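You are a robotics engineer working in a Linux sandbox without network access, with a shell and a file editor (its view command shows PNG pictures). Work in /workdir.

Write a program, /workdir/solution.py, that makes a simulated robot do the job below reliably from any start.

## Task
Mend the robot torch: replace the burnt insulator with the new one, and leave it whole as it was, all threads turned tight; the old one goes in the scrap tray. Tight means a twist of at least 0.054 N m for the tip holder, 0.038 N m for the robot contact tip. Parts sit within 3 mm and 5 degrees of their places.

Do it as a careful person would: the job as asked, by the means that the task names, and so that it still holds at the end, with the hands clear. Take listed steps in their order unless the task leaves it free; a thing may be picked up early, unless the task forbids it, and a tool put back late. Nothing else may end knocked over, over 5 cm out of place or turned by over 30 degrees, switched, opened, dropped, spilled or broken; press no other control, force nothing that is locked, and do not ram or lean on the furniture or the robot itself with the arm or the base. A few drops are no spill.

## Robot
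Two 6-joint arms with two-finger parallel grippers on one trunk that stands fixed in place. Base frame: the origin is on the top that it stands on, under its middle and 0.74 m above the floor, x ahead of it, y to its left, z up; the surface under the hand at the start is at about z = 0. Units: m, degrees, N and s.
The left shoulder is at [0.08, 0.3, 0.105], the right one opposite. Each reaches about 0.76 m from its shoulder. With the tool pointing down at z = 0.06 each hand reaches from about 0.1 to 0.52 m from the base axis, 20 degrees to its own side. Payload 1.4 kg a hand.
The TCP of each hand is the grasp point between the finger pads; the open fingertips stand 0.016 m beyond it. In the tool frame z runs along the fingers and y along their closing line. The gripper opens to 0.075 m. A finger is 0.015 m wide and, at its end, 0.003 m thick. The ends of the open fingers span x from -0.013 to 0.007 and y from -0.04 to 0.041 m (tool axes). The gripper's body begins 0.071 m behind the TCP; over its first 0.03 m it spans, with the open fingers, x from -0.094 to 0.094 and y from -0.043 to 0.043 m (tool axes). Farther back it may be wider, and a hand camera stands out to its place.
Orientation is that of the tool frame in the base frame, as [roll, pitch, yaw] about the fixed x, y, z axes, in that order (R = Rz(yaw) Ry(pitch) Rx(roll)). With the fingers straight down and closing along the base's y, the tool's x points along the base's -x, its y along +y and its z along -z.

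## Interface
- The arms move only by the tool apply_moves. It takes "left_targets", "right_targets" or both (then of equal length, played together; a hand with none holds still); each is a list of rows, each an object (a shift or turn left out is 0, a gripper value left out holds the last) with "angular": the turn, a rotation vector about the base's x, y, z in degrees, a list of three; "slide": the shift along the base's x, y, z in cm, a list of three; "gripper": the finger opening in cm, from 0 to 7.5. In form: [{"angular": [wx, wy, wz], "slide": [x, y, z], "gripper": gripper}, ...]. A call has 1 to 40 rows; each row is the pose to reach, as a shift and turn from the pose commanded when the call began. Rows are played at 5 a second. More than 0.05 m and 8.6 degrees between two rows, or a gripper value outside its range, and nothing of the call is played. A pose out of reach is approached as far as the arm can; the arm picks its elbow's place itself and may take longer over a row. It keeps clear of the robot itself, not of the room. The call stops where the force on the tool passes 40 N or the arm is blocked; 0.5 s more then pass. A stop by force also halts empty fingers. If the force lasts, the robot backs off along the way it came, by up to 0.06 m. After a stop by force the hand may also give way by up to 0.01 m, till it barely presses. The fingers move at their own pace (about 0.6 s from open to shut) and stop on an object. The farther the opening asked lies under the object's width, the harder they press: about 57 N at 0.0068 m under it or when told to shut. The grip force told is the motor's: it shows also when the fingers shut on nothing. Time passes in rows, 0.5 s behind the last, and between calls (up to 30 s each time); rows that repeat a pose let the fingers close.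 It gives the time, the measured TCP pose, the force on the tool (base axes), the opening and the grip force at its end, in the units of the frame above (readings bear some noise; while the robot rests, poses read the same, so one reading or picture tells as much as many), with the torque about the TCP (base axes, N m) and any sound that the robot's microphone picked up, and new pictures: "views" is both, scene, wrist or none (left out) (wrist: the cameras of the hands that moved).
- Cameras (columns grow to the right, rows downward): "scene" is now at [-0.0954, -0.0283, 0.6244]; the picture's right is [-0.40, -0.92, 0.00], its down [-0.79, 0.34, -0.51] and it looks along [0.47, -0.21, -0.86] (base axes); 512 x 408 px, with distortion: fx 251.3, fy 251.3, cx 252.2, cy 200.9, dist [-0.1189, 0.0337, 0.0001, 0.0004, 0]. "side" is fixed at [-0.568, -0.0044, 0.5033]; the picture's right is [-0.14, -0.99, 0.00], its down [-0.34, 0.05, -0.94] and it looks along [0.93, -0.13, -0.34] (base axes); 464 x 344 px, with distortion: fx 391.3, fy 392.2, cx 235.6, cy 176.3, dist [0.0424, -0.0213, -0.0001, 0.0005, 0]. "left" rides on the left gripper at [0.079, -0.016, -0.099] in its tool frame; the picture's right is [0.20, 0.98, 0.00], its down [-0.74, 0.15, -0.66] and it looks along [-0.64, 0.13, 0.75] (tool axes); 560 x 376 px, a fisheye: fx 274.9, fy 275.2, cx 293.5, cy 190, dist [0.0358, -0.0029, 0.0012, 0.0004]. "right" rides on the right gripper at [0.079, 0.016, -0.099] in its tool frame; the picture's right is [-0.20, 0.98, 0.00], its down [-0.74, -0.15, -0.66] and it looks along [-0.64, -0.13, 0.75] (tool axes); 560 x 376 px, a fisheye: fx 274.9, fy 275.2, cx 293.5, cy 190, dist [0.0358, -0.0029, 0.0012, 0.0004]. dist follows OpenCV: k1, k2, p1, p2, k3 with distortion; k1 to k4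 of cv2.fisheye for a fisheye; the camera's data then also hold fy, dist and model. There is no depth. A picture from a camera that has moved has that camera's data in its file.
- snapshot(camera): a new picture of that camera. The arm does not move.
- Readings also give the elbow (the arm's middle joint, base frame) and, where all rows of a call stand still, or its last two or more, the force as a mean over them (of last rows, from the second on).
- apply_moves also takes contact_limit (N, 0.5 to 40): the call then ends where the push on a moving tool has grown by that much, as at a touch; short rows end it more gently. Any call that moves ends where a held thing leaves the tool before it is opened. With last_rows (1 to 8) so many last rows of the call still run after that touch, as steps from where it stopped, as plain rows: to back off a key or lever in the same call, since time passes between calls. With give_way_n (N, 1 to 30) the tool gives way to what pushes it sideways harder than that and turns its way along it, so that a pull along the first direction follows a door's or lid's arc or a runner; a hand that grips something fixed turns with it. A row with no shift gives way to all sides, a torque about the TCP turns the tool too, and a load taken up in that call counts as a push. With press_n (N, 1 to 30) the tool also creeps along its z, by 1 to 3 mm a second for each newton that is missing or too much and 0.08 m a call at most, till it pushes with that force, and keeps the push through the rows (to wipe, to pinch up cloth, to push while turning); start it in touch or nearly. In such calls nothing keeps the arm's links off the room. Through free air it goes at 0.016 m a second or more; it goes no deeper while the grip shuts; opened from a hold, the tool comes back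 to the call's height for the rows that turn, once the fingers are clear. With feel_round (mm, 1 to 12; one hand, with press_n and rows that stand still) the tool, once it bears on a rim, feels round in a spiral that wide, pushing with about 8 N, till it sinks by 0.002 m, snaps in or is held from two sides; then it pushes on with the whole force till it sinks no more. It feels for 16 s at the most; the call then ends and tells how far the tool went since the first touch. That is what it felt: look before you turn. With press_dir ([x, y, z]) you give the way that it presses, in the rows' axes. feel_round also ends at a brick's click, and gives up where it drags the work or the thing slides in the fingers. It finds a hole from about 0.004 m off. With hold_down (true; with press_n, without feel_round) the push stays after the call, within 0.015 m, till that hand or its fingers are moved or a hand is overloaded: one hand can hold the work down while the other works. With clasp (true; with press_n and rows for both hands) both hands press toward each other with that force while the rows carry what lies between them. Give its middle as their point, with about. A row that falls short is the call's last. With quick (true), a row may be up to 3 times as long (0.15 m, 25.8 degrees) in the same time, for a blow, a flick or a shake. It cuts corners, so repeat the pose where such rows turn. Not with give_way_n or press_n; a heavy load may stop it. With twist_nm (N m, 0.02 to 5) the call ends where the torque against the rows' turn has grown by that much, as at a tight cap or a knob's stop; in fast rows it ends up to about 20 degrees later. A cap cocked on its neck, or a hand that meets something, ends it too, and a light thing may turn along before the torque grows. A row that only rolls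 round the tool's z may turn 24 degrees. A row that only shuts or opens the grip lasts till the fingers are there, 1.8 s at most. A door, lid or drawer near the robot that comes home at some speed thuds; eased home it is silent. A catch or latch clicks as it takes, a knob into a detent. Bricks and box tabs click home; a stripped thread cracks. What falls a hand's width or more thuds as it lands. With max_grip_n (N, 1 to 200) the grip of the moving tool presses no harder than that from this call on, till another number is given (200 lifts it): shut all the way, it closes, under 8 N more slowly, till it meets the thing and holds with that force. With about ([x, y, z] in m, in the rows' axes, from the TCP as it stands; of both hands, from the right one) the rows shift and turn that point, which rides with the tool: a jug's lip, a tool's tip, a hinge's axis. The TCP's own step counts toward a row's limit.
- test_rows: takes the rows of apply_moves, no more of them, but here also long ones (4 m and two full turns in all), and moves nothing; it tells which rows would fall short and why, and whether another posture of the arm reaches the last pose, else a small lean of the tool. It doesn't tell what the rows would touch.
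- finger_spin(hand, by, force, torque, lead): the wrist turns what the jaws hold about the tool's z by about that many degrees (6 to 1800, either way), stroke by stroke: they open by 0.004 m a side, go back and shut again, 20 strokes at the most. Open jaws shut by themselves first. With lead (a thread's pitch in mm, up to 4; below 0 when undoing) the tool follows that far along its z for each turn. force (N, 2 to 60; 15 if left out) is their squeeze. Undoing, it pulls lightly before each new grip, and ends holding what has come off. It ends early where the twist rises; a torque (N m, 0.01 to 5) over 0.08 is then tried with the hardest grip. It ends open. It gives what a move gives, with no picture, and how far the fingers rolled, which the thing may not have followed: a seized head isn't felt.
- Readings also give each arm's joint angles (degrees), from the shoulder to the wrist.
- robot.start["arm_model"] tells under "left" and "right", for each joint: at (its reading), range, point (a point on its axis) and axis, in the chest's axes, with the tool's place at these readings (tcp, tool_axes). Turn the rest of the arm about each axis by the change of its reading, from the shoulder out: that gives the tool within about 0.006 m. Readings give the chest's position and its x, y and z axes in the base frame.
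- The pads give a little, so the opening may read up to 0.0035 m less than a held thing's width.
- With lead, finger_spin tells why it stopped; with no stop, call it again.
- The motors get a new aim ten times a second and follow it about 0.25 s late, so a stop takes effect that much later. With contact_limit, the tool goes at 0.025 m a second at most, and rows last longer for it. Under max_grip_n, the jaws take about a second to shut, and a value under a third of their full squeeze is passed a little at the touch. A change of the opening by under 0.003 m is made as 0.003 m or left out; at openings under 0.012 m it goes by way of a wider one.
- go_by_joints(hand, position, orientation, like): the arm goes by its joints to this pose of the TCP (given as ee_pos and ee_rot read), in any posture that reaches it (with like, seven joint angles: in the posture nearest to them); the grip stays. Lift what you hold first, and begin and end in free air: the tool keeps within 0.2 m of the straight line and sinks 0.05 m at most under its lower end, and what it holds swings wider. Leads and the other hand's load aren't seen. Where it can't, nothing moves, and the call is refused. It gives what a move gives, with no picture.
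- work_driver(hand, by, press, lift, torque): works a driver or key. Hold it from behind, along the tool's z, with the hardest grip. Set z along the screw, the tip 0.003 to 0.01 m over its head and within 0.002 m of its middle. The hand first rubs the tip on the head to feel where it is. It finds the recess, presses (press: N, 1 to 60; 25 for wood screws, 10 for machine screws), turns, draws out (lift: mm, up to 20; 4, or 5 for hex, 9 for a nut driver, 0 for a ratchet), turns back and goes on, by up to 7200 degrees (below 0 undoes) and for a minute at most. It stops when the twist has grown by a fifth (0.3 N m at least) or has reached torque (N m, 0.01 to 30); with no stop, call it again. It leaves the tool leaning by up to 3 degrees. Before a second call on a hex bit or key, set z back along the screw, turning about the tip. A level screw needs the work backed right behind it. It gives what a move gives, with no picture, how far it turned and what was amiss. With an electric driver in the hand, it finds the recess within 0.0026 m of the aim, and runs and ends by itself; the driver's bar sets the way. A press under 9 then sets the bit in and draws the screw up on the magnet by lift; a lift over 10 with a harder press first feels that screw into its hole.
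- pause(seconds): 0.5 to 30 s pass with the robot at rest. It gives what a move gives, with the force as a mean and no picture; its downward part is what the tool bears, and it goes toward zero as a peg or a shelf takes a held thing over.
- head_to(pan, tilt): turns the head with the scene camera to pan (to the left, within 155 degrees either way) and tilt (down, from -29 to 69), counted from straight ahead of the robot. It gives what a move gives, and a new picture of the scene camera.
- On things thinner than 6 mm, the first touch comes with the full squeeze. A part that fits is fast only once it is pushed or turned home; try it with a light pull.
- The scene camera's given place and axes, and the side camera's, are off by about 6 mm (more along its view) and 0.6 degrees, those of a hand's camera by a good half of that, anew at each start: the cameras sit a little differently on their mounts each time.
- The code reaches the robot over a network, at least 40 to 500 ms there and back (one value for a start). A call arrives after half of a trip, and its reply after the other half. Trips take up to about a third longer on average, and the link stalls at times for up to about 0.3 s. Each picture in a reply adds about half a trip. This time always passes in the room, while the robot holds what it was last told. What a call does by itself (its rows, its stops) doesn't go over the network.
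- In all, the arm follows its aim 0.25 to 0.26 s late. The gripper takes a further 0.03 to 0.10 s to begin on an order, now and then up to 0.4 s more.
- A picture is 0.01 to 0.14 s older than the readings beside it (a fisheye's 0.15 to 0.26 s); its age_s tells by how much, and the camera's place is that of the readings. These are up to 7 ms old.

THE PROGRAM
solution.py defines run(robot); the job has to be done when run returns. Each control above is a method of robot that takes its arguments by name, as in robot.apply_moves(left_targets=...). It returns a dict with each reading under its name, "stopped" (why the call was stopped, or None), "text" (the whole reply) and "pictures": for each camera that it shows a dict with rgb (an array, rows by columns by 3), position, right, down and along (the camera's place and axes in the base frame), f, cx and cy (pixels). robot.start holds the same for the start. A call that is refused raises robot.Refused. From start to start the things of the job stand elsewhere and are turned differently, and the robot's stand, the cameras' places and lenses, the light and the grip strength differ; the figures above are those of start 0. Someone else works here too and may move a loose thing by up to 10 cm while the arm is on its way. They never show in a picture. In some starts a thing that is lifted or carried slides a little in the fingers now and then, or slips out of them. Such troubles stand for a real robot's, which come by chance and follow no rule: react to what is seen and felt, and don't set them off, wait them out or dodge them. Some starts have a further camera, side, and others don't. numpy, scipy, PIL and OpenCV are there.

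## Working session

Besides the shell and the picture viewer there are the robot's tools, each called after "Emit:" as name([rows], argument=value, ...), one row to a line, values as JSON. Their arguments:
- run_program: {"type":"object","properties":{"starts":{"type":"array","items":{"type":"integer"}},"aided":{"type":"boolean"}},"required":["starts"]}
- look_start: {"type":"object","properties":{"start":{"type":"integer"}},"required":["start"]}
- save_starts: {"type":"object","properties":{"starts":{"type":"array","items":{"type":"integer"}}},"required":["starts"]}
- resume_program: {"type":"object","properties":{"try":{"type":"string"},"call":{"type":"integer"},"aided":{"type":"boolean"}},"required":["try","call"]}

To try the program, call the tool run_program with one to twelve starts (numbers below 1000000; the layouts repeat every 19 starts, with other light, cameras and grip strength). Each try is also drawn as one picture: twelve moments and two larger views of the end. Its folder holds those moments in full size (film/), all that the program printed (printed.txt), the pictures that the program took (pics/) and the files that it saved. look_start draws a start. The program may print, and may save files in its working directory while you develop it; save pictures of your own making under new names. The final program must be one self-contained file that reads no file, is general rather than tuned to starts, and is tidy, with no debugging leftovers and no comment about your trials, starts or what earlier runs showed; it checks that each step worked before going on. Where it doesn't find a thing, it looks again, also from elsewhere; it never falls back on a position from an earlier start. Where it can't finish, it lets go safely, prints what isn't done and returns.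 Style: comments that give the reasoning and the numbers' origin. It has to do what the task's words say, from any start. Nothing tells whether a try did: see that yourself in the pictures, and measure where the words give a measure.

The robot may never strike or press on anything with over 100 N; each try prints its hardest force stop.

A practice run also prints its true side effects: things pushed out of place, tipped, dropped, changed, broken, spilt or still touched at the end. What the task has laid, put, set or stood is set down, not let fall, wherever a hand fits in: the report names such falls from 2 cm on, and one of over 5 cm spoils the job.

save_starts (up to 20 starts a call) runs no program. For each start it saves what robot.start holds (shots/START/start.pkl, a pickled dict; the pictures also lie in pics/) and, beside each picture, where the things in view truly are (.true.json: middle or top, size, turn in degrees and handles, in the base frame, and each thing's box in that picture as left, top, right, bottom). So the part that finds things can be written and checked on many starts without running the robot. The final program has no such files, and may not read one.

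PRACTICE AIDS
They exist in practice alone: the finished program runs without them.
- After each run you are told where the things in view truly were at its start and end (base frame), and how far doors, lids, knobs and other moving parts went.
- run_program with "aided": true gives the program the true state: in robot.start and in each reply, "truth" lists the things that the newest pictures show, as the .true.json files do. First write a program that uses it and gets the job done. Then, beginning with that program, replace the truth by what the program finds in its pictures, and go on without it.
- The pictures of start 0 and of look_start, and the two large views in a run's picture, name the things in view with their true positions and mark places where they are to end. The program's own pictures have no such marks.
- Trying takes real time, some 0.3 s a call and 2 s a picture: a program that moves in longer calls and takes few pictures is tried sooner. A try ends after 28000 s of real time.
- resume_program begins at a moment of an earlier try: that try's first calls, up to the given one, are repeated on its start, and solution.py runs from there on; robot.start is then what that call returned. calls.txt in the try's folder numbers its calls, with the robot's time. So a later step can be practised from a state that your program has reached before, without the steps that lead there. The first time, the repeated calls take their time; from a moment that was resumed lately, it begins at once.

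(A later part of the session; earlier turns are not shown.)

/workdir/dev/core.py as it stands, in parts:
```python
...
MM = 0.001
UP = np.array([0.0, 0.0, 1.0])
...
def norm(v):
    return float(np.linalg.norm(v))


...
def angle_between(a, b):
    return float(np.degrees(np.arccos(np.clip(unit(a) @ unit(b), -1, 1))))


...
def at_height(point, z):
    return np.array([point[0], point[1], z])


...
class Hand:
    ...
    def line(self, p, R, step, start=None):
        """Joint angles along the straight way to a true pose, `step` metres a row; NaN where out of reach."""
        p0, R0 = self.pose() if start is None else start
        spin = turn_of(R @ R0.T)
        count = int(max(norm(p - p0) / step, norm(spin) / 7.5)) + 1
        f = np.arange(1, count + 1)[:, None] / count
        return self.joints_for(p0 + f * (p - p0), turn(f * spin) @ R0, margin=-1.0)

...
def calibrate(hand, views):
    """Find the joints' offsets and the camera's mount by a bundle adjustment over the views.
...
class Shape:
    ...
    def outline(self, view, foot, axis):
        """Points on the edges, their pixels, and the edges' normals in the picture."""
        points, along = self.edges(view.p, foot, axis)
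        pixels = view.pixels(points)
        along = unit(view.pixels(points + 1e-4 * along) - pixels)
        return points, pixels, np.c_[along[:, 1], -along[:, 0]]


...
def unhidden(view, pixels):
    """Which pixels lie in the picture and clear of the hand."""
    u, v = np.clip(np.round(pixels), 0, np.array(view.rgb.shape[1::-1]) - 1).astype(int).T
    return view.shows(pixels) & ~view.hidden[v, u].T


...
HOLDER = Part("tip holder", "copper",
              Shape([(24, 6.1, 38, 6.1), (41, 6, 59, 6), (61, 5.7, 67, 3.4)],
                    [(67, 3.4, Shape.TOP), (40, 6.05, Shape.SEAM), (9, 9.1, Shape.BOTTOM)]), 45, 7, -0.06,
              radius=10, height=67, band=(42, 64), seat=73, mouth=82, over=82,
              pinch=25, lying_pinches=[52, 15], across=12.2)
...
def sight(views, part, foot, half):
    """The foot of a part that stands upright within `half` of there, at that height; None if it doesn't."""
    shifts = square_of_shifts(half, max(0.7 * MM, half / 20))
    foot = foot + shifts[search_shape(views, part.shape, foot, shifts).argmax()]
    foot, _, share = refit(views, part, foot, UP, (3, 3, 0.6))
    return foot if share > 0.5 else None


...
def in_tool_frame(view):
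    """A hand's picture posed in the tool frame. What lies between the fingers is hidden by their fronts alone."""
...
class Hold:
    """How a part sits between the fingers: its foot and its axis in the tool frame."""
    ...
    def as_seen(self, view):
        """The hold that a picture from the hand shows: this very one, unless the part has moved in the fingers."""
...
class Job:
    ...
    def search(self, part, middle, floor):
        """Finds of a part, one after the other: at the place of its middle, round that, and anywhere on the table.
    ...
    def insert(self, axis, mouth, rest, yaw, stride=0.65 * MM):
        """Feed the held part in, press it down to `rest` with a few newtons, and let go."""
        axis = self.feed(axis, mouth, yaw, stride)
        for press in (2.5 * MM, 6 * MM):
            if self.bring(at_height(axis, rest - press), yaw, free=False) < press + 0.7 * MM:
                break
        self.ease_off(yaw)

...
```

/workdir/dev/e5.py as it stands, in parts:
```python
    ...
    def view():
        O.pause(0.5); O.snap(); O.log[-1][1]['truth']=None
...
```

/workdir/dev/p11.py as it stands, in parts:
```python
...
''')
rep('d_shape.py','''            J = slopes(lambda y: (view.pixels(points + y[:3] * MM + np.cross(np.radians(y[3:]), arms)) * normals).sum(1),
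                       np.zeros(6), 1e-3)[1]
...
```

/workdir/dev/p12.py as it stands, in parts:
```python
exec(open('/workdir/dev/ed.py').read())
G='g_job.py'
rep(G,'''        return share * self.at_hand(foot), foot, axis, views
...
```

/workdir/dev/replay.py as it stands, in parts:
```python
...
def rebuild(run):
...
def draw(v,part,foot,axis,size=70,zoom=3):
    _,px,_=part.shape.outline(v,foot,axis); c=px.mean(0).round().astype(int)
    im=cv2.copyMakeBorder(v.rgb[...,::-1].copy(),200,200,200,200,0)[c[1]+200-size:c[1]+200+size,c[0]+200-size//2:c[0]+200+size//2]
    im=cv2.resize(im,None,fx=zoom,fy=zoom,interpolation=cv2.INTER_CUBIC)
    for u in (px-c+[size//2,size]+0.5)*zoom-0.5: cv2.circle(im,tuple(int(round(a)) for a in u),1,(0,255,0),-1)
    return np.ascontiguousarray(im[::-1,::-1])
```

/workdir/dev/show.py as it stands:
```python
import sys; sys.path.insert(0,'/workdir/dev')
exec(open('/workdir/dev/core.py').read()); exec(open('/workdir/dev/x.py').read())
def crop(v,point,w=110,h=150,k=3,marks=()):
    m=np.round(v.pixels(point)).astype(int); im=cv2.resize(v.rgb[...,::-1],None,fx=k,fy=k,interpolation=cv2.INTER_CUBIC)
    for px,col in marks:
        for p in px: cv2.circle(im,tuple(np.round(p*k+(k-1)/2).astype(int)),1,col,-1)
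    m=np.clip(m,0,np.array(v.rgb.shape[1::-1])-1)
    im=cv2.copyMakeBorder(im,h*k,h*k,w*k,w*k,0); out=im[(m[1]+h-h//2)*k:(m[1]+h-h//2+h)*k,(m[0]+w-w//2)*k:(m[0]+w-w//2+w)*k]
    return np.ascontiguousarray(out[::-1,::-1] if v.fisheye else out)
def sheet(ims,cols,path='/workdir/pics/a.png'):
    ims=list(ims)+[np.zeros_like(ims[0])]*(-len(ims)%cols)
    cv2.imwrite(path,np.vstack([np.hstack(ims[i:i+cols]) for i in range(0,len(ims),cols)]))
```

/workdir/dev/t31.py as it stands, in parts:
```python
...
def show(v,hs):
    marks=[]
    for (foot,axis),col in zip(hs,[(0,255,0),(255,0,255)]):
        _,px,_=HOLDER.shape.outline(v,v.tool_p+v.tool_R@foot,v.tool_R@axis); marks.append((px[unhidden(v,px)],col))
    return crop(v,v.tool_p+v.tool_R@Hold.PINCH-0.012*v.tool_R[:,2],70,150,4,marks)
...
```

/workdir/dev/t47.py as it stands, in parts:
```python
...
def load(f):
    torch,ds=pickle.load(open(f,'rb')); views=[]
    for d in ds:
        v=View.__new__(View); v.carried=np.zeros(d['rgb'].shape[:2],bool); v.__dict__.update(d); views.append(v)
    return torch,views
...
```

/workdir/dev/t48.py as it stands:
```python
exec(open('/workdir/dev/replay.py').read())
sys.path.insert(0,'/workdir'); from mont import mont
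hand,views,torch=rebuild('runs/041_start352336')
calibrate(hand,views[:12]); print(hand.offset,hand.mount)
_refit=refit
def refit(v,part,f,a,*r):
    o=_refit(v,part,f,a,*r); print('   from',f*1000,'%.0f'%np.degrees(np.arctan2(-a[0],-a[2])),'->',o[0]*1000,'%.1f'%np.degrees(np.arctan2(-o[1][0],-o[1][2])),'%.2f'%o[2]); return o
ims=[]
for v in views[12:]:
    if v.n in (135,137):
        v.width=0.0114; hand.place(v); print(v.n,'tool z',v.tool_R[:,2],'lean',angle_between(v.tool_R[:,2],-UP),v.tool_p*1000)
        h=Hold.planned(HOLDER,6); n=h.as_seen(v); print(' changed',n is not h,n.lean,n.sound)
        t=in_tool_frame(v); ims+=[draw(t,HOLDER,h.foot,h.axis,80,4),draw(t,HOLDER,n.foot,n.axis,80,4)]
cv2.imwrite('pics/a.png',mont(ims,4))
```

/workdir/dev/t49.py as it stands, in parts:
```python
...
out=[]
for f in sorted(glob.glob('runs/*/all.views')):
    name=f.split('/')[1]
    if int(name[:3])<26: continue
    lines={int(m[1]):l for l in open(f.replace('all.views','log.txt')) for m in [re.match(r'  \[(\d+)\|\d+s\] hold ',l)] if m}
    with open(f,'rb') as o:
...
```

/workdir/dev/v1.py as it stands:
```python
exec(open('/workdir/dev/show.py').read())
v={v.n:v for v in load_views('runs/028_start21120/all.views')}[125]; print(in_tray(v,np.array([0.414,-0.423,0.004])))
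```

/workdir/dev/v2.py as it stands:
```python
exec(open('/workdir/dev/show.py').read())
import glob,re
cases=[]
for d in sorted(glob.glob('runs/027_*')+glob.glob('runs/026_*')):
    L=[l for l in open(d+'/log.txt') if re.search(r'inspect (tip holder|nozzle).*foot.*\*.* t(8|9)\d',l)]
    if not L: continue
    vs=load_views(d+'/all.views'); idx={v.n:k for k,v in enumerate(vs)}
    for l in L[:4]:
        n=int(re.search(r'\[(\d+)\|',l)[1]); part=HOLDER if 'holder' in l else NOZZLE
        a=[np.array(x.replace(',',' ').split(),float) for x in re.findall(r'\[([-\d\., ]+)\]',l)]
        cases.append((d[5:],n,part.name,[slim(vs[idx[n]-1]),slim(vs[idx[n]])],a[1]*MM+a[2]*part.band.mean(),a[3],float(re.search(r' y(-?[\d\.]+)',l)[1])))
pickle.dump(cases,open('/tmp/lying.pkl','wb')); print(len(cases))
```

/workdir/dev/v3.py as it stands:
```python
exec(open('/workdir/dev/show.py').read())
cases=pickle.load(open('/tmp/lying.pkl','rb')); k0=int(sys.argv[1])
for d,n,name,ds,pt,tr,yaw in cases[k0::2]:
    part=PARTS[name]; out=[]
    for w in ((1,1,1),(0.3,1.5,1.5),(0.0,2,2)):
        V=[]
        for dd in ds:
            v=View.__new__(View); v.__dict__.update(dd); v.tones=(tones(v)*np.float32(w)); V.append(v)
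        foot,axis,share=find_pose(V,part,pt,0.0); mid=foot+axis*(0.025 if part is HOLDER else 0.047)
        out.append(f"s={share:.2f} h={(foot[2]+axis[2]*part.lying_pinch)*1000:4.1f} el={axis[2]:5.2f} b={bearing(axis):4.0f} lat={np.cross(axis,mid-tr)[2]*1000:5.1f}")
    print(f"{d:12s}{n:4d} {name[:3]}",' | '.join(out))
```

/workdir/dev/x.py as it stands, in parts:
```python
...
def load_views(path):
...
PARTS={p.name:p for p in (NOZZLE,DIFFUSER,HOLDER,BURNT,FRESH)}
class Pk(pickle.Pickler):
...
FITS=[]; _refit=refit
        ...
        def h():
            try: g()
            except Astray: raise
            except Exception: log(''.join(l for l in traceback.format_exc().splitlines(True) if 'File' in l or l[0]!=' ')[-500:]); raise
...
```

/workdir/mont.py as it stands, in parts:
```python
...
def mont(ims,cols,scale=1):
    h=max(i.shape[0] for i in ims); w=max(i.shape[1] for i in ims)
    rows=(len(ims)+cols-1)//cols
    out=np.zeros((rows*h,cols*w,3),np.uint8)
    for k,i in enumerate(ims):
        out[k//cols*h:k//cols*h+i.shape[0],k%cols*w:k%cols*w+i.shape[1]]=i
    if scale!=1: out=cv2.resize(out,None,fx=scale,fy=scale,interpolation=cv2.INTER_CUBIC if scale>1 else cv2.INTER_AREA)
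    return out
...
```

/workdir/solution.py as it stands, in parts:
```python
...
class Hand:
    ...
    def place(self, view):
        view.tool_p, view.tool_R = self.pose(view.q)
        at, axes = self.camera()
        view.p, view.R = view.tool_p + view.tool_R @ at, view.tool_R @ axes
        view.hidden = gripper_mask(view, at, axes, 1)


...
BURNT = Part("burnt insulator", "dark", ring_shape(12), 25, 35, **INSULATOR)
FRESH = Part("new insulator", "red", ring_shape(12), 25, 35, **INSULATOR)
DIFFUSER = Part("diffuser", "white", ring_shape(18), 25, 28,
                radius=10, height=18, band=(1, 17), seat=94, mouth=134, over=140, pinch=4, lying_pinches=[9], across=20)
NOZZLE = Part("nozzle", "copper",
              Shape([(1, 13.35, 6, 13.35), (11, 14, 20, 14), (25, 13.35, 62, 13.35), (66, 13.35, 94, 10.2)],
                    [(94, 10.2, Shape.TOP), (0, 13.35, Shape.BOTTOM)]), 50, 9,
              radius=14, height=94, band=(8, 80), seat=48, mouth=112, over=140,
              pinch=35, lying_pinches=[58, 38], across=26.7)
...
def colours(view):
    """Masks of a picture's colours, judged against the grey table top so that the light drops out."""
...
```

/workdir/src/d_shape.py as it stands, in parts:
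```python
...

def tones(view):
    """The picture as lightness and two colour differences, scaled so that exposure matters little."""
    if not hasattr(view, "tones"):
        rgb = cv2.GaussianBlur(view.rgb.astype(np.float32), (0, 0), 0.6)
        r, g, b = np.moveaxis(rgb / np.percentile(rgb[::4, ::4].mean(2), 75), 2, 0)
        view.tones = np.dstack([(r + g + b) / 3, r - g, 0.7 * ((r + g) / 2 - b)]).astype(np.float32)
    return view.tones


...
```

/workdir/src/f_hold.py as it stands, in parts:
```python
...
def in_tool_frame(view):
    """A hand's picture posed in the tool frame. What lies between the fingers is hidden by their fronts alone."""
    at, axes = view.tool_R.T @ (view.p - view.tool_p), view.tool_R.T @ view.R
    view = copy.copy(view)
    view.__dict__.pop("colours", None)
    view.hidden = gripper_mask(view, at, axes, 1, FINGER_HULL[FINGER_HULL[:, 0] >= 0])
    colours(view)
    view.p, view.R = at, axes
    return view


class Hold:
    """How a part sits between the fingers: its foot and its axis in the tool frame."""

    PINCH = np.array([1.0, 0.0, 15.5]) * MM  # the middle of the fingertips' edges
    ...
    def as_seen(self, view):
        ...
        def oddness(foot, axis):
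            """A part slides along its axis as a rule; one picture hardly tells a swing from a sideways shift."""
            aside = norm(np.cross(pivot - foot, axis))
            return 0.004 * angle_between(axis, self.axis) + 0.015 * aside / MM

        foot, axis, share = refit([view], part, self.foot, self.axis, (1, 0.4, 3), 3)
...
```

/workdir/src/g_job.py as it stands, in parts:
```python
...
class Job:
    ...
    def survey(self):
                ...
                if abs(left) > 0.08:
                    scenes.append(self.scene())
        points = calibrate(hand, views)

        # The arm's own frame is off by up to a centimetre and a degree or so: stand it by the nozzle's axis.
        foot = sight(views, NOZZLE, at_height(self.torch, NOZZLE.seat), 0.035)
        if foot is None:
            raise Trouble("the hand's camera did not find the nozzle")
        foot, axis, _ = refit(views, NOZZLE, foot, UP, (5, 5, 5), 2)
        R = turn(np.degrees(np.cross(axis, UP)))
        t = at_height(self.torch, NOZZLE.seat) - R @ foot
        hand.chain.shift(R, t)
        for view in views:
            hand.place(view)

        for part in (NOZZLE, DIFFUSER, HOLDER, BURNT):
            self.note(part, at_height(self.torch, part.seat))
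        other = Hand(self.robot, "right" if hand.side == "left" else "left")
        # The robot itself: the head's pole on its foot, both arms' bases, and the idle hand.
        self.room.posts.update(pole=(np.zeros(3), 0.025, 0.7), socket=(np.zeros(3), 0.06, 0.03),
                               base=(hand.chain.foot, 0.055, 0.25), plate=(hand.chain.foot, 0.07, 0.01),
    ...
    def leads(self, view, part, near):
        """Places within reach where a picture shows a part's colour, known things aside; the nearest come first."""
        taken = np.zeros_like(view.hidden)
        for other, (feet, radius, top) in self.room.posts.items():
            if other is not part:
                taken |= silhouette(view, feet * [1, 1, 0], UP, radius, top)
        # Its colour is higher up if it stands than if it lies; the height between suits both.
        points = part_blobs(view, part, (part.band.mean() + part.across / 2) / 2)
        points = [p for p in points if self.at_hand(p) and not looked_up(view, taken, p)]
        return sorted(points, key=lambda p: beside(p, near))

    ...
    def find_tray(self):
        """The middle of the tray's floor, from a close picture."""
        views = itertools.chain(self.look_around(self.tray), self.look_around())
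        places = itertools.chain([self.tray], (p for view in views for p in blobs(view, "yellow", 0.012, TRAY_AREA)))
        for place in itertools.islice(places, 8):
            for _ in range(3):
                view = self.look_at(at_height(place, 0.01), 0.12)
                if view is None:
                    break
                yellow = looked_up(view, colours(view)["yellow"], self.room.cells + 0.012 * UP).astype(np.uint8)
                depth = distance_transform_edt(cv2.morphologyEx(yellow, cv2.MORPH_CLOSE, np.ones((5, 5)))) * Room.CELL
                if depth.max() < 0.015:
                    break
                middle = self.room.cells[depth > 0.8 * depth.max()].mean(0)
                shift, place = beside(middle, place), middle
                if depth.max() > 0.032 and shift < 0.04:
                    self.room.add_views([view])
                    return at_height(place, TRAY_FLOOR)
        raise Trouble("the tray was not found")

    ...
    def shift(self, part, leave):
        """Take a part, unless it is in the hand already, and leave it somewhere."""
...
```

```bash
cd /workdir && cat > dev/t50.py <<'E'
# as_seen on simulated and real slides of the holder: how often is the answer wrong?
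exec(open('/workdir/dev/show.py').read())
if len(sys.argv)>2: exec(open(sys.argv[2]).read())
V=load_views('dev/held2.views'); rng=np.random.default_rng(int(sys.argv[1]))
def ang(a): return np.degrees(np.arctan2(-a[0],-a[2]))
res=[]
plain=[v for v in V if v.held[0]=='tip holder' and 'CHANGED' not in v.line and abs(v.held[1])<40]
for v in plain[int(sys.argv[1])::4]:
    true=Hold(HOLDER,v.held[2],v.held[3]); s=rng.uniform(6,16)*MM
    prior=Hold(HOLDER,true.foot+true.axis*s,true.axis)
    r=prior.as_seen(v); res.append((ang(r.axis)-ang(true.axis),norm(r.foot-true.foot)*1e3,r is prior))
    if abs(res[-1][0])>7 or res[-1][1]>5: print('  sim',v.run,v.n,'slide %.0f swing %.0f foot %.1f same %d'%(s*1e3,*res[-1]))
res=np.array(res); print('sim n',len(res),'wrong',((abs(res[:,0])>7)|(res[:,1]>5)).sum(),'swing sd %.1f'%res[:,0].std(),'foot median %.1f'%np.median(res[:,1]))
for v in [v for v in V if 'CHANGED' in v.line][int(sys.argv[1])::2]:
    part=PARTS[v.held[0]]; h=Hold(part,v.held[2],v.held[3]); r=h.as_seen(v)
    print('  real',v.run,v.n,part.name[:6],'pinch %.0f->%.0f swing %.0f tilt %.0f'%(h.pinch*1e3,r.pinch*1e3,ang(r.axis)-ang(h.axis),angle_between(v.tool_R@r.axis,UP)),'true',v.line.split()[-1] if '*' in v.line else '-')
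E
(OMP_NUM_THREADS=1 python3 dev/t50.py 0 > /tmp/a0 & OMP_NUM_THREADS=1 python3 dev/t50.py 1 > /tmp/a1; wait); cat /tmp/a0 /tmp/a1 | sort
```

```text
  real 026_start11 135 tip ho pinch 25->40 swing 2 tilt 2 true t0
  real 026_start11 140 tip ho pinch 40->50 swing 0 tilt 1 true t1
  real 026_start14 158 burnt  pinch 4->8 swing -7 tilt 7 true t0
  real 026_start14 319 nozzle pinch 36->48 swing -1 tilt 0 true t0
  real 026_start7 259 tip ho pinch 25->48 swing 2 tilt 2 true t0
  real 026_start7 33 nozzle pinch 36->56 swing -1 tilt 1 true t0
  real 027_start17 410 nozzle pinch 36->58 swing 0 tilt 0 true t0
  real 027_start7 110 tip ho pinch 26->56 swing 18 tilt 18 true t17
  real 027_start8 213 tip ho pinch 25->56 swing -2 tilt 5 true t5
  real 028_start19708 282 nozzle pinch 36->52 swing -1 tilt 0 true -
  real 028_start19708 286 nozzle pinch 52->60 swing 1 tilt 1 true -
  real 028_start19708 34 nozzle pinch 35->53 swing -1 tilt 1 true -
  real 028_start21120 129 burnt  pinch 2->7 swing -4 tilt 5 true -
  real 028_start26043 106 tip ho pinch 26->38 swing 2 tilt 2 true -
  real 028_start26043 108 tip ho pinch 38->65 swing -2 tilt 3 true -
  real 029_start12 121 tip ho pinch 26->34 swing -4 tilt 4 true t0
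  real 029_start12 49 nozzle pinch 37->56 swing -2 tilt 2 true t0
  real 029_start2 105 tip ho pinch 25->56 swing -1 tilt 1 true t2
  real 033_start2 159 new in pinch 4->12 swing -2 tilt 2 true t0
  real 035_start34912 130 burnt  pinch 4->2 swing -37 tilt 37 true -
  real 035_start34912 132 burnt  pinch 2->6 swing 30 tilt 30 true -
  real 035_start35884 253 nozzle pinch 35->54 swing -1 tilt 1 true -
  real 035_start39787 277 nozzle pinch 37->51 swing -1 tilt 0 true -
  real 035_start39787 297 nozzle pinch 37->50 swing -0 tilt 1 true -
  real 035_start40768 107 tip ho pinch 25->27 swing -5 tilt 6 true -
  real 036_start10 289 nozzle pinch 35->72 swing -1 tilt 5 true t5
  real 036_start13 311 nozzle pinch 35->90 swing 14 tilt 16 true t18
  real 036_start6 34 nozzle pinch 36->46 swing -1 tilt 1 true t1
  real 036_start7 121 tip ho pinch 26->38 swing 1 tilt 1 true t0
  real 036_start7 324 nozzle pinch 36->73 swing 10 tilt 12 true t13
  real 036_start7 38 nozzle pinch 36->41 swing 0 tilt 1 true t0
  sim 026_start1 292 slide 9 swing 2 foot 5.2 same 0
  sim 026_start1 294 slide 16 swing 2 foot 5.0 same 0
  sim 026_start14 131 slide 6 swing 11 foot 6.8 same 0
  sim 026_start3 309 slide 15 swing 4 foot 7.1 same 0
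  sim 026_start3 420 slide 9 swing 3 foot 5.5 same 0
  sim 026_start7 180 slide 7 swing 0 foot 7.2 same 1
  sim 026_start7 182 slide 9 swing 0 foot 8.8 same 1
  sim 026_start7 312 slide 16 swing -6 foot 5.5 same 0
  sim 027_start15 130 slide 14 swing 26 foot 29.4 same 0
  sim 027_start3 101 slide 11 swing 10 foot 6.7 same 0
  sim 027_start7 176 slide 12 swing 6 foot 5.1 same 0
  sim 027_start9 483 slide 14 swing 20 foot 20.7 same 0
  sim 028_start21826 160 slide 7 swing 15 foot 9.4 same 0
  sim 028_start26750 102 slide 11 swing 0 foot 10.7 same 1
  sim 029_start11 154 slide 13 swing 0 foot 13.2 same 1
  sim 029_start14 229 slide 8 swing -5 foot 5.7 same 0
  sim 029_start9 179 slide 11 swing 13 foot 9.6 same 0
  sim 029_start9 192 slide 12 swing 2 foot 5.8 same 0
  sim 035_start30993 105 slide 6 swing 0 foot 6.2 same 1
  sim 035_start36875 106 slide 8 swing 16 foot 7.8 same 0
  sim 035_start37846 101 slide 14 swing 9 foot 5.9 same 0
  sim 036_start0 257 slide 13 swing -2 foot 5.1 same 0
  sim 039_start81004 168 slide 14 swing -4 foot 6.4 same 0
  sim 039_start86009 106 slide 13 swing -1 foot 5.1 same 0
sim n 115 wrong 15 swing sd 3.8 foot median 2.7
sim n 115 wrong 9 swing sd 2.5 foot median 2.4
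```

```bash
cd /workdir && cat > dev/mk.py <<'E'
import sys
def variant(path,tone=None,prior=None,extra=()):
    s=open('/workdir/src/f_hold.py').read()
    if tone:
        s=s.replace("    view.p, view.R = at, axes\n","""    view.p, view.R = at, axes
    view.__dict__.pop("gradients", None)
    rgb = cv2.GaussianBlur(view.rgb.astype(np.float32), (0, 0), 0.6)
    x = rgb / np.percentile(rgb[::4, ::4].mean(2), 75)
    r, g, b = np.moveaxis(%s, 2, 0)
    view.tones = np.dstack([(r + g + b) / 3, %s * (r - g), %s * 0.7 * ((r + g) / 2 - b)]).astype(np.float32)
"""%(tone[0],tone[1],tone[1]))
    if prior:
        s=s.replace("return 0.004 * angle_between(axis, self.axis) + 0.015 * aside / MM",
          "return (0.004 if part.height - (pivot - foot) @ axis < 22 * MM else %s) * angle_between(axis, self.axis) + %s * aside / MM"%prior)
    for a,b in extra:
        assert a in s,a
        s=s.replace(a,b)
    open(path,'w').write(s)
E
cat > dev/cmp.sh <<'E'
for v in "$@"; do
(OMP_NUM_THREADS=1 python3 dev/t50.py 0 /tmp/$v.py > /tmp/$v.0 & OMP_NUM_THREADS=1 python3 dev/t50.py 1 /tmp/$v.py > /tmp/$v.1; wait); echo "$v: $(cat /tmp/$v.0 /tmp/$v.1 | grep '^sim' | tr '\n' '|') big $(cat /tmp/$v.0 /tmp/$v.1 | awk '/^  sim/ && ($7>8||$7<-8||$9>8)' | wc -l)"
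done
E
python3 - <<'E'
exec(open('/workdir/dev/mk.py').read())
variant('/tmp/v1.py',None,(0.012,0.015))
variant('/tmp/v2.py',('np.sqrt(x)',1.5))
variant('/tmp/v3.py',('np.sqrt(x)',1.5),(0.012,0.015))
variant('/tmp/v4.py',('0.4*np.log(x+0.08)',2.0),(0.012,0.015))
E
time bash dev/cmp.sh v1 v2 v3 v4
```

```text
v1: sim n 115 wrong 8 swing sd 1.6 foot median 2.4|sim n 115 wrong 10 swing sd 3.3 foot median 2.6| big 7
v2: sim n 115 wrong 10 swing sd 3.0 foot median 2.5|sim n 115 wrong 7 swing sd 2.4 foot median 2.6| big 11
v3: sim n 115 wrong 3 swing sd 1.7 foot median 2.5|sim n 115 wrong 3 swing sd 1.7 foot median 2.5| big 3
v4: sim n 115 wrong 13 swing sd 2.5 foot median 2.9|sim n 115 wrong 10 swing sd 2.3 foot median 2.7| big 13
real	2m39.474s
user	5m5.896s
sys	0m7.767s
```

```bash
cd /workdir && cat /tmp/v3.0 /tmp/v3.1 | grep -E '^  sim|tip ho|burnt|new in|swing 1[0-9]' | sort; python3 - <<'E'
exec(open('/workdir/dev/mk.py').read())
variant('/tmp/v5.py',('np.sqrt(x)',1.0),(0.012,0.015))
variant('/tmp/v6.py',('np.sqrt(x)',2.2),(0.012,0.015))
variant('/tmp/v7.py',('np.sqrt(x)',1.5),(0.02,0.025))
variant('/tmp/v8.py',('x**0.7',1.5),(0.012,0.015))
E
bash dev/cmp.sh v5 v6 v7 v8
```

```text
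  real 026_start11 135 tip ho pinch 25->38 swing 1 tilt 1 true t0
  real 026_start11 140 tip ho pinch 40->50 swing -0 tilt 1 true t1
  real 026_start14 158 burnt  pinch 4->9 swing -9 tilt 9 true t0
  real 026_start7 259 tip ho pinch 25->48 swing 1 tilt 1 true t0
  real 027_start7 110 tip ho pinch 26->57 swing 18 tilt 18 true t17
  real 027_start8 213 tip ho pinch 25->58 swing -3 tilt 6 true t5
  real 028_start21120 129 burnt  pinch 2->9 swing -6 tilt 6 true -
  real 028_start26043 106 tip ho pinch 26->38 swing 2 tilt 2 true -
  real 028_start26043 108 tip ho pinch 38->66 swing -2 tilt 3 true -
  real 029_start12 121 tip ho pinch 26->34 swing 2 tilt 2 true t0
  real 029_start2 105 tip ho pinch 25->56 swing -1 tilt 2 true t2
  real 033_start2 159 new in pinch 4->12 swing -3 tilt 3 true t0
  real 035_start34912 130 burnt  pinch 4->3 swing -26 tilt 26 true -
  real 035_start34912 132 burnt  pinch 2->2 swing 0 tilt 0 true -
  real 035_start40768 107 tip ho pinch 25->25 swing 0 tilt 0 true -
  real 036_start13 311 nozzle pinch 35->90 swing 14 tilt 17 true t18
  real 036_start7 121 tip ho pinch 26->38 swing -0 tilt 0 true t0
  real 036_start7 324 nozzle pinch 36->73 swing 10 tilt 12 true t13
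  sim 026_start7 180 slide 7 swing 0 foot 7.2 same 1
  sim 026_start7 182 slide 9 swing 0 foot 8.8 same 1
  sim 027_start9 138 slide 8 swing 13 foot 12.8 same 0
  sim 028_start26750 102 slide 11 swing 7 foot 5.1 same 0
  sim 029_start11 154 slide 13 swing 0 foot 13.2 same 1
  sim 039_start86009 106 slide 13 swing -1 foot 6.6 same 0
v5: sim n 115 wrong 5 swing sd 1.4 foot median 2.4|sim n 115 wrong 5 swing sd 1.5 foot median 2.5| big 3
v6: sim n 115 wrong 10 swing sd 2.2 foot median 2.9|sim n 115 wrong 11 swing sd 1.7 foot median 2.8| big 6
v7: sim n 115 wrong 3 swing sd 1.7 foot median 2.4|sim n 115 wrong 3 swing sd 1.5 foot median 2.3| big 3
v8: sim n 115 wrong 5 swing sd 1.8 foot median 2.6|sim n 115 wrong 6 swing sd 1.5 foot median 2.5| big 3
```

```bash
cd /workdir && cat > dev/t51.py <<'E'
# false alarms of as_seen on all logged held views
exec(open('/workdir/dev/show.py').read())
if len(sys.argv)>2: exec(open(sys.argv[2]).read())
import glob,re,collections
def ang(a): return np.degrees(np.arctan2(-a[0],-a[2]))
N=collections.Counter(); S=collections.defaultdict(list)
for f in sorted(glob.glob('runs/*/all.views'))[int(sys.argv[1])::2]:
    name=f.split('/')[1]
    if int(name[:3])<26: continue
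    lines={int(m[1]):l for l in open(f.replace('all.views','log.txt')) for m in [re.match(r'  \[(\d+)\|\d+s\] hold ',l)] if m}
    for v in load_views(f):
        if getattr(v,'held',None) and v.n in lines and 'CHANGED' not in lines[v.n]:
            part=PARTS[v.held[0]]; h=Hold(part,v.held[2],v.held[3]); FITS.clear(); r=h.as_seen(v); N[part.name]+=1; S[part.name].append(FITS[0][2])
            if r is not h: print('  alarm',name,v.n,part.name,'lean %.0f pinch %.0f->%.0f swing %.0f sound %d'%(h.lean,h.pinch*1e3,r.pinch*1e3,ang(r.axis)-ang(h.axis),r.sound),flush=True)
print(dict(N),{k:np.percentile(v,[2,50]).round(2).tolist() for k,v in S.items()})
E
time (OMP_NUM_THREADS=1 python3 dev/t51.py 0 /tmp/v3.py > /tmp/a0 & OMP_NUM_THREADS=1 python3 dev/t51.py 1 /tmp/v3.py > /tmp/a1; wait); cat /tmp/a0 /tmp/a1
python3 - <<'E'
exec(open('/workdir/dev/show.py').read()); exec(open('/tmp/v3.py').read())
ims=[]
for v in load_views('dev/held2.views'):
    if (v.run,v.n) in [('035_start34912',130),('035_start34912',132),('026_start14',158),('028_start21120',129),('026_start7',180),('029_start11',154),('027_start9',138)]:
        part=PARTS[v.held[0]]; h=Hold(part,v.held[2],v.held[3]); r=h.as_seen(v); w=in_tool_frame(v); marks=[]
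        for (foot,axis),col in zip([(h.foot,h.axis),(r.foot,r.axis)],[(0,255,0),(255,0,255)]):
            _,px,_=part.shape.outline(w,foot,axis); marks.append((px[unhidden(w,px)],col))
        ims.append(crop(w,Hold.PINCH-[0,0,0.006],60,150,4,marks)); print(v.run,v.n)
sheet(ims,7)
E
```

```text
  alarm 028_start19708 124 burnt insulator lean -5 pinch 4->8 swing -5 sound 1
  alarm 035_start34912 138 burnt insulator lean -0 pinch 6->5 swing -32 sound 0
{'nozzle': 252, 'diffuser': 231, 'tip holder': 269, 'burnt insulator': 127, 'new insulator': 111} {'nozzle': [0.76, 0.87], 'diffuser': [0.64, 0.8], 'tip holder': [0.54, 0.73], 'burnt insulator': [0.0, 0.68], 'new insulator': [0.46, 0.75]}
  alarm 026_start7 289 tip holder lean -15 pinch 52->55 swing 7 sound 1
{'nozzle': 253, 'diffuser': 234, 'tip holder': 260, 'burnt insulator': 129, 'new insulator': 109} {'nozzle': [0.76, 0.88], 'diffuser': [0.45, 0.8], 'tip holder': [0.51, 0.76], 'burnt insulator': [0.18, 0.73], 'new insulator': [0.52, 0.75]}
026_start14 158
026_start7 180
027_start9 138
028_start21120 129
029_start11 154
035_start34912 130
035_start34912 132
real	1m17.614s
user	2m14.685s
sys	0m9.086s
```

View /workdir/pics/a.png

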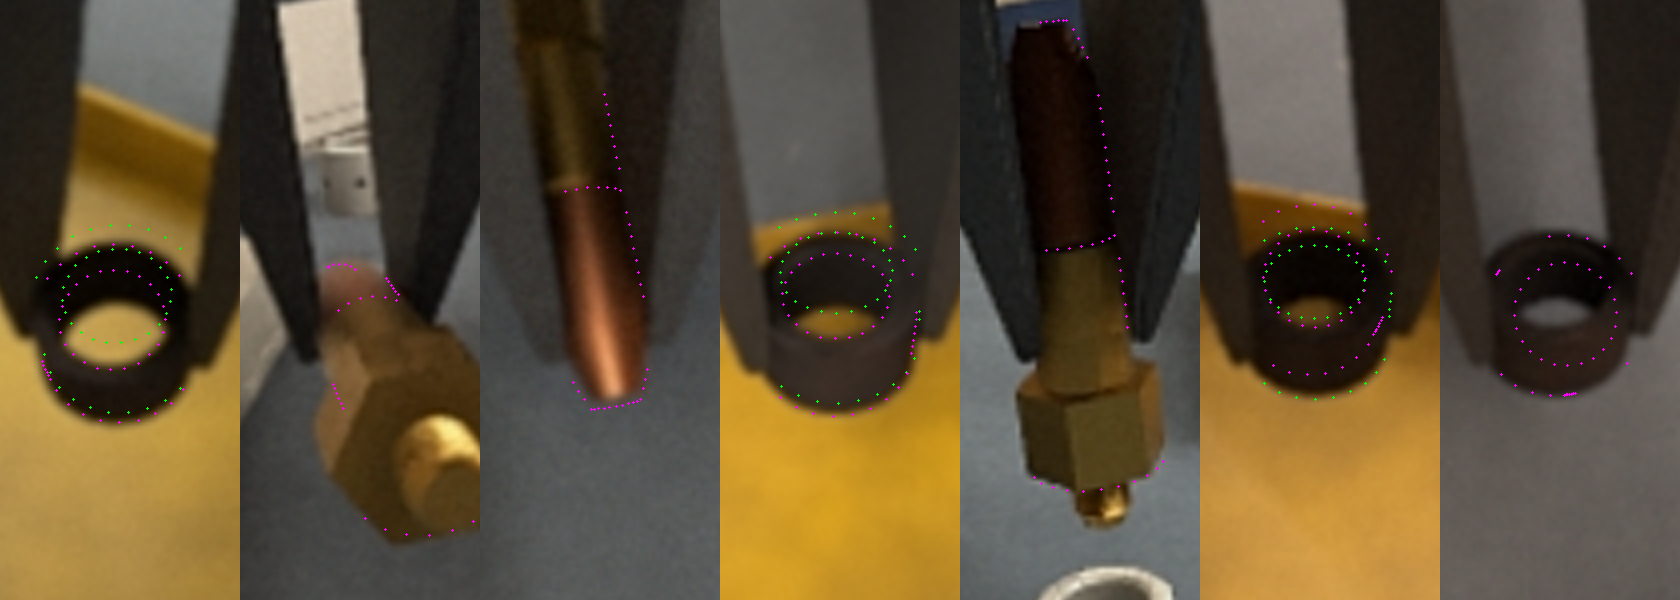

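```bash
cd /workdir && python3 - <<'E'
import glob,re,collections
C=collections.Counter()
for f in sorted(glob.glob('runs/*/log.txt')):
    if int(f[5:8])<22: continue
    L=open(f).read().split('\n'); held=None
    for i,l in enumerate(L):
        m=re.search(r'grip ([a-z ]+) w=\S+ lean (\S+) tilt (\d+)',l)
        if m: held=(m[1],float(m[2]),int(m[3])); ch=False
        if 'CHANGED' in l: ch=True
        m=re.search(r'let go at \[([^\]]+)\]',l)
        if m and held and held[0]=='tip holder':
            z=float(m[1].split()[2]); nxt=' '.join(L[i+1:i+3]); fell='not standing' in nxt
            kind='torch' if z>50 else 'nest' if 'pecks' in L[i+1] else 'laid' if held[2]>45 else 'alone'
            C[kind,'blind' if abs(held[1])>40 else 'plain','slid' if ch else '',fell]+=1
            if kind=='alone': print(f[5:-8],held,fell)
for k in sorted(C): print(k,C[k])
E
```

```text
024_start10 ('tip holder', 58.8, 0) False
024_start11 ('tip holder', 59.5, 4) False
024_start9 ('tip holder', 56.4, 0) False
026_start1 ('tip holder', 59.6, 0) False
026_start11 ('tip holder', -5.1, 0) False
026_start3 ('tip holder', 59.5, 1) True
026_start3 ('tip holder', 59.3, 4) True
026_start3 ('tip holder', 59.4, 3) True
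026_start3 ('tip holder', 59.4, 2) True
026_start5 ('tip holder', -53.7, 3) False
026_start6 ('tip holder', 56.5, 0) False
026_start7 ('tip holder', 59.6, 1) True
026_start7 ('tip holder', 58.9, 0) False
026_start7 ('tip holder', 5.9, 0) False
026_start7 ('tip holder', 59.1, 3) True
026_start7 ('tip holder', 59.1, 3) True
027_start8 ('tip holder', 59.6, 4) False
027_start8 ('tip holder', 6.0, 0) False
027_start9 ('tip holder', -53.3, 4) True
029_start14 ('tip holder', 59.2, 4) False
029_start16 ('tip holder', 59.5, 4) False
029_start16 ('tip holder', 59.8, 3) True
('alone', 'blind', '', False) 10
('alone', 'blind', '', True) 9
('alone', 'plain', 'slid', False) 3
('laid', 'plain', '', True) 31
('nest', 'blind', '', False) 4
('nest', 'plain', '', False) 76
('nest', 'plain', 'slid', False) 6
('torch', 'plain', '', False) 81
```

```bash
cd /workdir && cat dev/ed.py && cat > dev/p13.py <<'E'
exec(open('/workdir/dev/ed.py').read())
def edit(name,old,new):
    p='/workdir/src/'+name; s=open(p).read(); assert s.count(old)==1,(name,old,s.count(old)); open(p,'w').write(s.replace(old,new))
edit('g_job.py',"""        foot, axis, _ = refit(views, NOZZLE, foot, UP, (5, 5, 5), 2)
""","""        foot, axis, _ = refit(views, NOZZLE, foot, UP, (5, 5, 5), 2)
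        # Only its ends tell its height, and the black collar 5 mm below passes for its foot: try several heights.
        fits = [refit(views, NOZZLE, foot + dz * MM * axis, axis, (5, 5, 5), 2) for dz in range(-12, 13, 3)]
        foot, axis, _ = refit(views, NOZZLE, *max(fits, key=lambda fit: fit[2])[:2], (5, 5, 5), 2)
""")
edit('g_job.py',"""            if other is not part:
                taken |=""","""            # The small rings pass for no other part, and one that falls on them takes their place.
            if other not in (part, DIFFUSER, FRESH, BURNT):
                taken |=""")
edit('d_shape.py',"def tones(view):","def tones(view, gamma=1.0):")
edit('d_shape.py',"r, g, b = np.moveaxis(rgb / np.percentile(rgb[::4, ::4].mean(2), 75), 2, 0)","r, g, b = np.moveaxis((rgb / np.percentile(rgb[::4, ::4].mean(2), 75)) ** gamma, 2, 0)")
edit('f_hold.py',"""    view.__dict__.pop("colours", None)
""","""    for derived in ("colours", "tones", "gradients"):
        view.__dict__.pop(derived, None)
""")
edit('f_hold.py',"""    colours(view)
    view.p""","""    colours(view)
    # The part is in the shadow of the dark fingers, so the shadows are lifted and colour counts more.
    view.tones = tones(view, 0.5) * np.float32([1, 1.5, 1.5])
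    view.p""")
edit('f_hold.py',"""            \"\"\"A part slides along its axis as a rule; one picture hardly tells a swing from a sideways shift.\"\"\"
            aside = norm(np.cross(pivot - foot, axis))
            return 0.004 * angle_between(axis, self.axis) + 0.015 * aside / MM
""","""            \"\"\"One picture hardly shows a swing. A part slides along its axis, and swings only when held by its end.\"\"\"
            aside, by_end = norm(np.cross(pivot - foot, axis)), (pivot - foot) @ axis > 0.72 * part.height
            return (0.004 if by_end else 0.014) * angle_between(axis, self.axis) + 0.018 * aside / MM
""")
E
python3 dev/p13.py && python3 dev/build.py && awk 'length>120' solution.py; echo > /tmp/v9.py; bash dev/cmp.sh v9; cat /tmp/v9.0 /tmp/v9.1 | grep -E '^  sim|tip ho|burnt|new in|swing 1[0-9]' | sort; (OMP_NUM_THREADS=1 python3 dev/t51.py 0 > /tmp/a0 & OMP_NUM_THREADS=1 python3 dev/t51.py 1 > /tmp/a1; wait); grep -h alarm /tmp/a0 /tmp/a1; python3 dev/t48.py | grep -E 'changed|tool z'
```

```text
def rep(f,a,b):
    f='/workdir/src/'+f; s=open(f).read(); assert s.count(a)==1,(f,a,s.count(a)); open(f,'w').write(s.replace(a,b))
def between(f,a,b,new):
    f='/workdir/src/'+f; s=open(f).read(); assert s.count(a)==1,(a,s.count(a)); i=s.index(a); k=s.index(b,i); open(f,'w').write(s[:i]+new+s[k:])
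v9: sim n 115 wrong 3 swing sd 2.4 foot median 2.5|sim n 115 wrong 4 swing sd 1.7 foot median 2.5| big 4
  real 026_start11 135 tip ho pinch 25->38 swing 1 tilt 1 true t0
  real 026_start11 140 tip ho pinch 40->50 swing -0 tilt 1 true t1
  real 026_start14 158 burnt  pinch 4->9 swing -9 tilt 9 true t0
  real 026_start7 259 tip ho pinch 25->48 swing 1 tilt 1 true t0
  real 027_start7 110 tip ho pinch 26->57 swing 18 tilt 18 true t17
  real 027_start8 213 tip ho pinch 25->58 swing -3 tilt 6 true t5
  real 028_start21120 129 burnt  pinch 2->9 swing -6 tilt 6 true -
  real 028_start26043 106 tip ho pinch 26->38 swing 2 tilt 2 true -
  real 028_start26043 108 tip ho pinch 38->66 swing -2 tilt 3 true -
  real 029_start12 121 tip ho pinch 26->34 swing 2 tilt 2 true t0
  real 029_start2 105 tip ho pinch 25->56 swing -1 tilt 2 true t2
  real 033_start2 159 new in pinch 4->12 swing -3 tilt 3 true t0
  real 035_start34912 130 burnt  pinch 4->4 swing 0 tilt 0 true -
  real 035_start34912 132 burnt  pinch 2->2 swing 0 tilt 0 true -
  real 035_start40768 107 tip ho pinch 25->25 swing 0 tilt 0 true -
  real 036_start13 311 nozzle pinch 35->90 swing 14 tilt 17 true t18
  real 036_start7 121 tip ho pinch 26->38 swing -0 tilt 0 true t0
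  real 036_start7 324 nozzle pinch 36->73 swing 10 tilt 12 true t13
  sim 026_start3 311 slide 9 swing -7 foot 6.0 same 0
  sim 026_start7 180 slide 7 swing 18 foot 18.0 same 0
  sim 026_start7 182 slide 9 swing 0 foot 8.8 same 1
  sim 027_start9 138 slide 8 swing 13 foot 12.8 same 0
  sim 028_start26750 102 slide 11 swing 7 foot 5.1 same 0
  sim 029_start11 154 slide 13 swing 0 foot 13.2 same 1
  sim 039_start86009 106 slide 13 swing -1 foot 6.6 same 0
  alarm 026_start7 289 tip holder lean -15 pinch 52->55 swing 7 sound 1
135 tool z [ 0.06  0.05 -1.  ] lean 4.637693015867337 [ 291.79 -180.83  124.02]
 changed True 7.152777506979091 False
137 tool z [ 0.28  0.33 -0.9 ] lean 25.753617799361304 [255.44 -55.06  86.  ]
 changed True 5.74687933204056 False
```

```bash
cd /workdir && cat > dev/t52.py <<'E'
__name__='x'; exec(open('/workdir/dev/t47.py').read())
rng=np.random.default_rng(int(sys.argv[1])); errs=[]
def chain(views,torch,z):
    foot=sight(views,NOZZLE,at_height(torch,z),0.035)
    if foot is None: return None
    foot,axis,_=refit(views,NOZZLE,foot,UP,(5,5,5),2)
    fits=[refit(views,NOZZLE,foot+dz*MM*axis,axis,(5,5,5),2) for dz in range(-12,13,3)]
    return refit(views,NOZZLE,*max(fits,key=lambda fit:fit[2])[:2],(5,5,5),2)
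for f in sorted(glob.glob('surveys/*.pkl'))[int(sys.argv[1])::2]:
    torch,views=load(f); ref=chain(views,torch,NOZZLE.seat)
    for dz in (-10,10):
        r=chain(views,torch,ref[0][2]+dz*MM)
        errs.append(99 if r is None else norm(r[0]-ref[0])*1e3)
        if errs[-1]>0.5: print(f,dz,errs[-1])
print(len(errs),np.max(errs))
E
(OMP_NUM_THREADS=1 python3 dev/t52.py 0 > /tmp/a0 & OMP_NUM_THREADS=1 python3 dev/t52.py 1 > /tmp/a1; wait); cat /tmp/a0 /tmp/a1 | tail -20
python3 - <<'E'
exec(open('/workdir/dev/replay.py').read())
sys.path.insert(0,'/workdir'); from mont import mont
hand,views,torch=rebuild('runs/041_start190127'); views=views[:12]; calibrate(hand,views)
foot,axis,s=refit(views,NOZZLE,np.array([219.6,-103.5,45.0])*MM,UP,(5,5,5),2); foot,axis,s=refit(views,NOZZLE,foot,axis,(5,5,5),2); print(foot*1e3,s)
cv2.imwrite('pics/a.png',mont([draw(views[k],NOZZLE,foot,axis) for k in (0,1,5,6,7,11)],6))
E
sed -n 100,122p runs/041_start352336/calls.txt | tr '\n' ';'
```

```text
88 0.001037279918820524
88 0.0022280151081841087
[ 219.66 -103.5    46.37] 0.8557607739665787
100 241.9 s apply_moves;101 243.2 s apply_moves;102 244.6 s apply_moves;103 245.9 s apply_moves;104 247.6 s apply_moves;105 249.0 s apply_moves;106 249.9 s apply_moves;107 254.0 s apply_moves;108 254.9 s apply_moves;109 257.2 s apply_moves;110 258.5 s apply_moves;111 259.9 s apply_moves;112 262.2 s apply_moves;113 263.7 s apply_moves;114 265.4 s apply_moves;115 266.8 s apply_moves;116 267.9 s apply_moves;117 269.9 s apply_moves;118 270.8 s apply_moves;119 273.9 s apply_moves;120 274.8 s apply_moves;121 276.8 s head_to;122 278.5 s head_to;
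```

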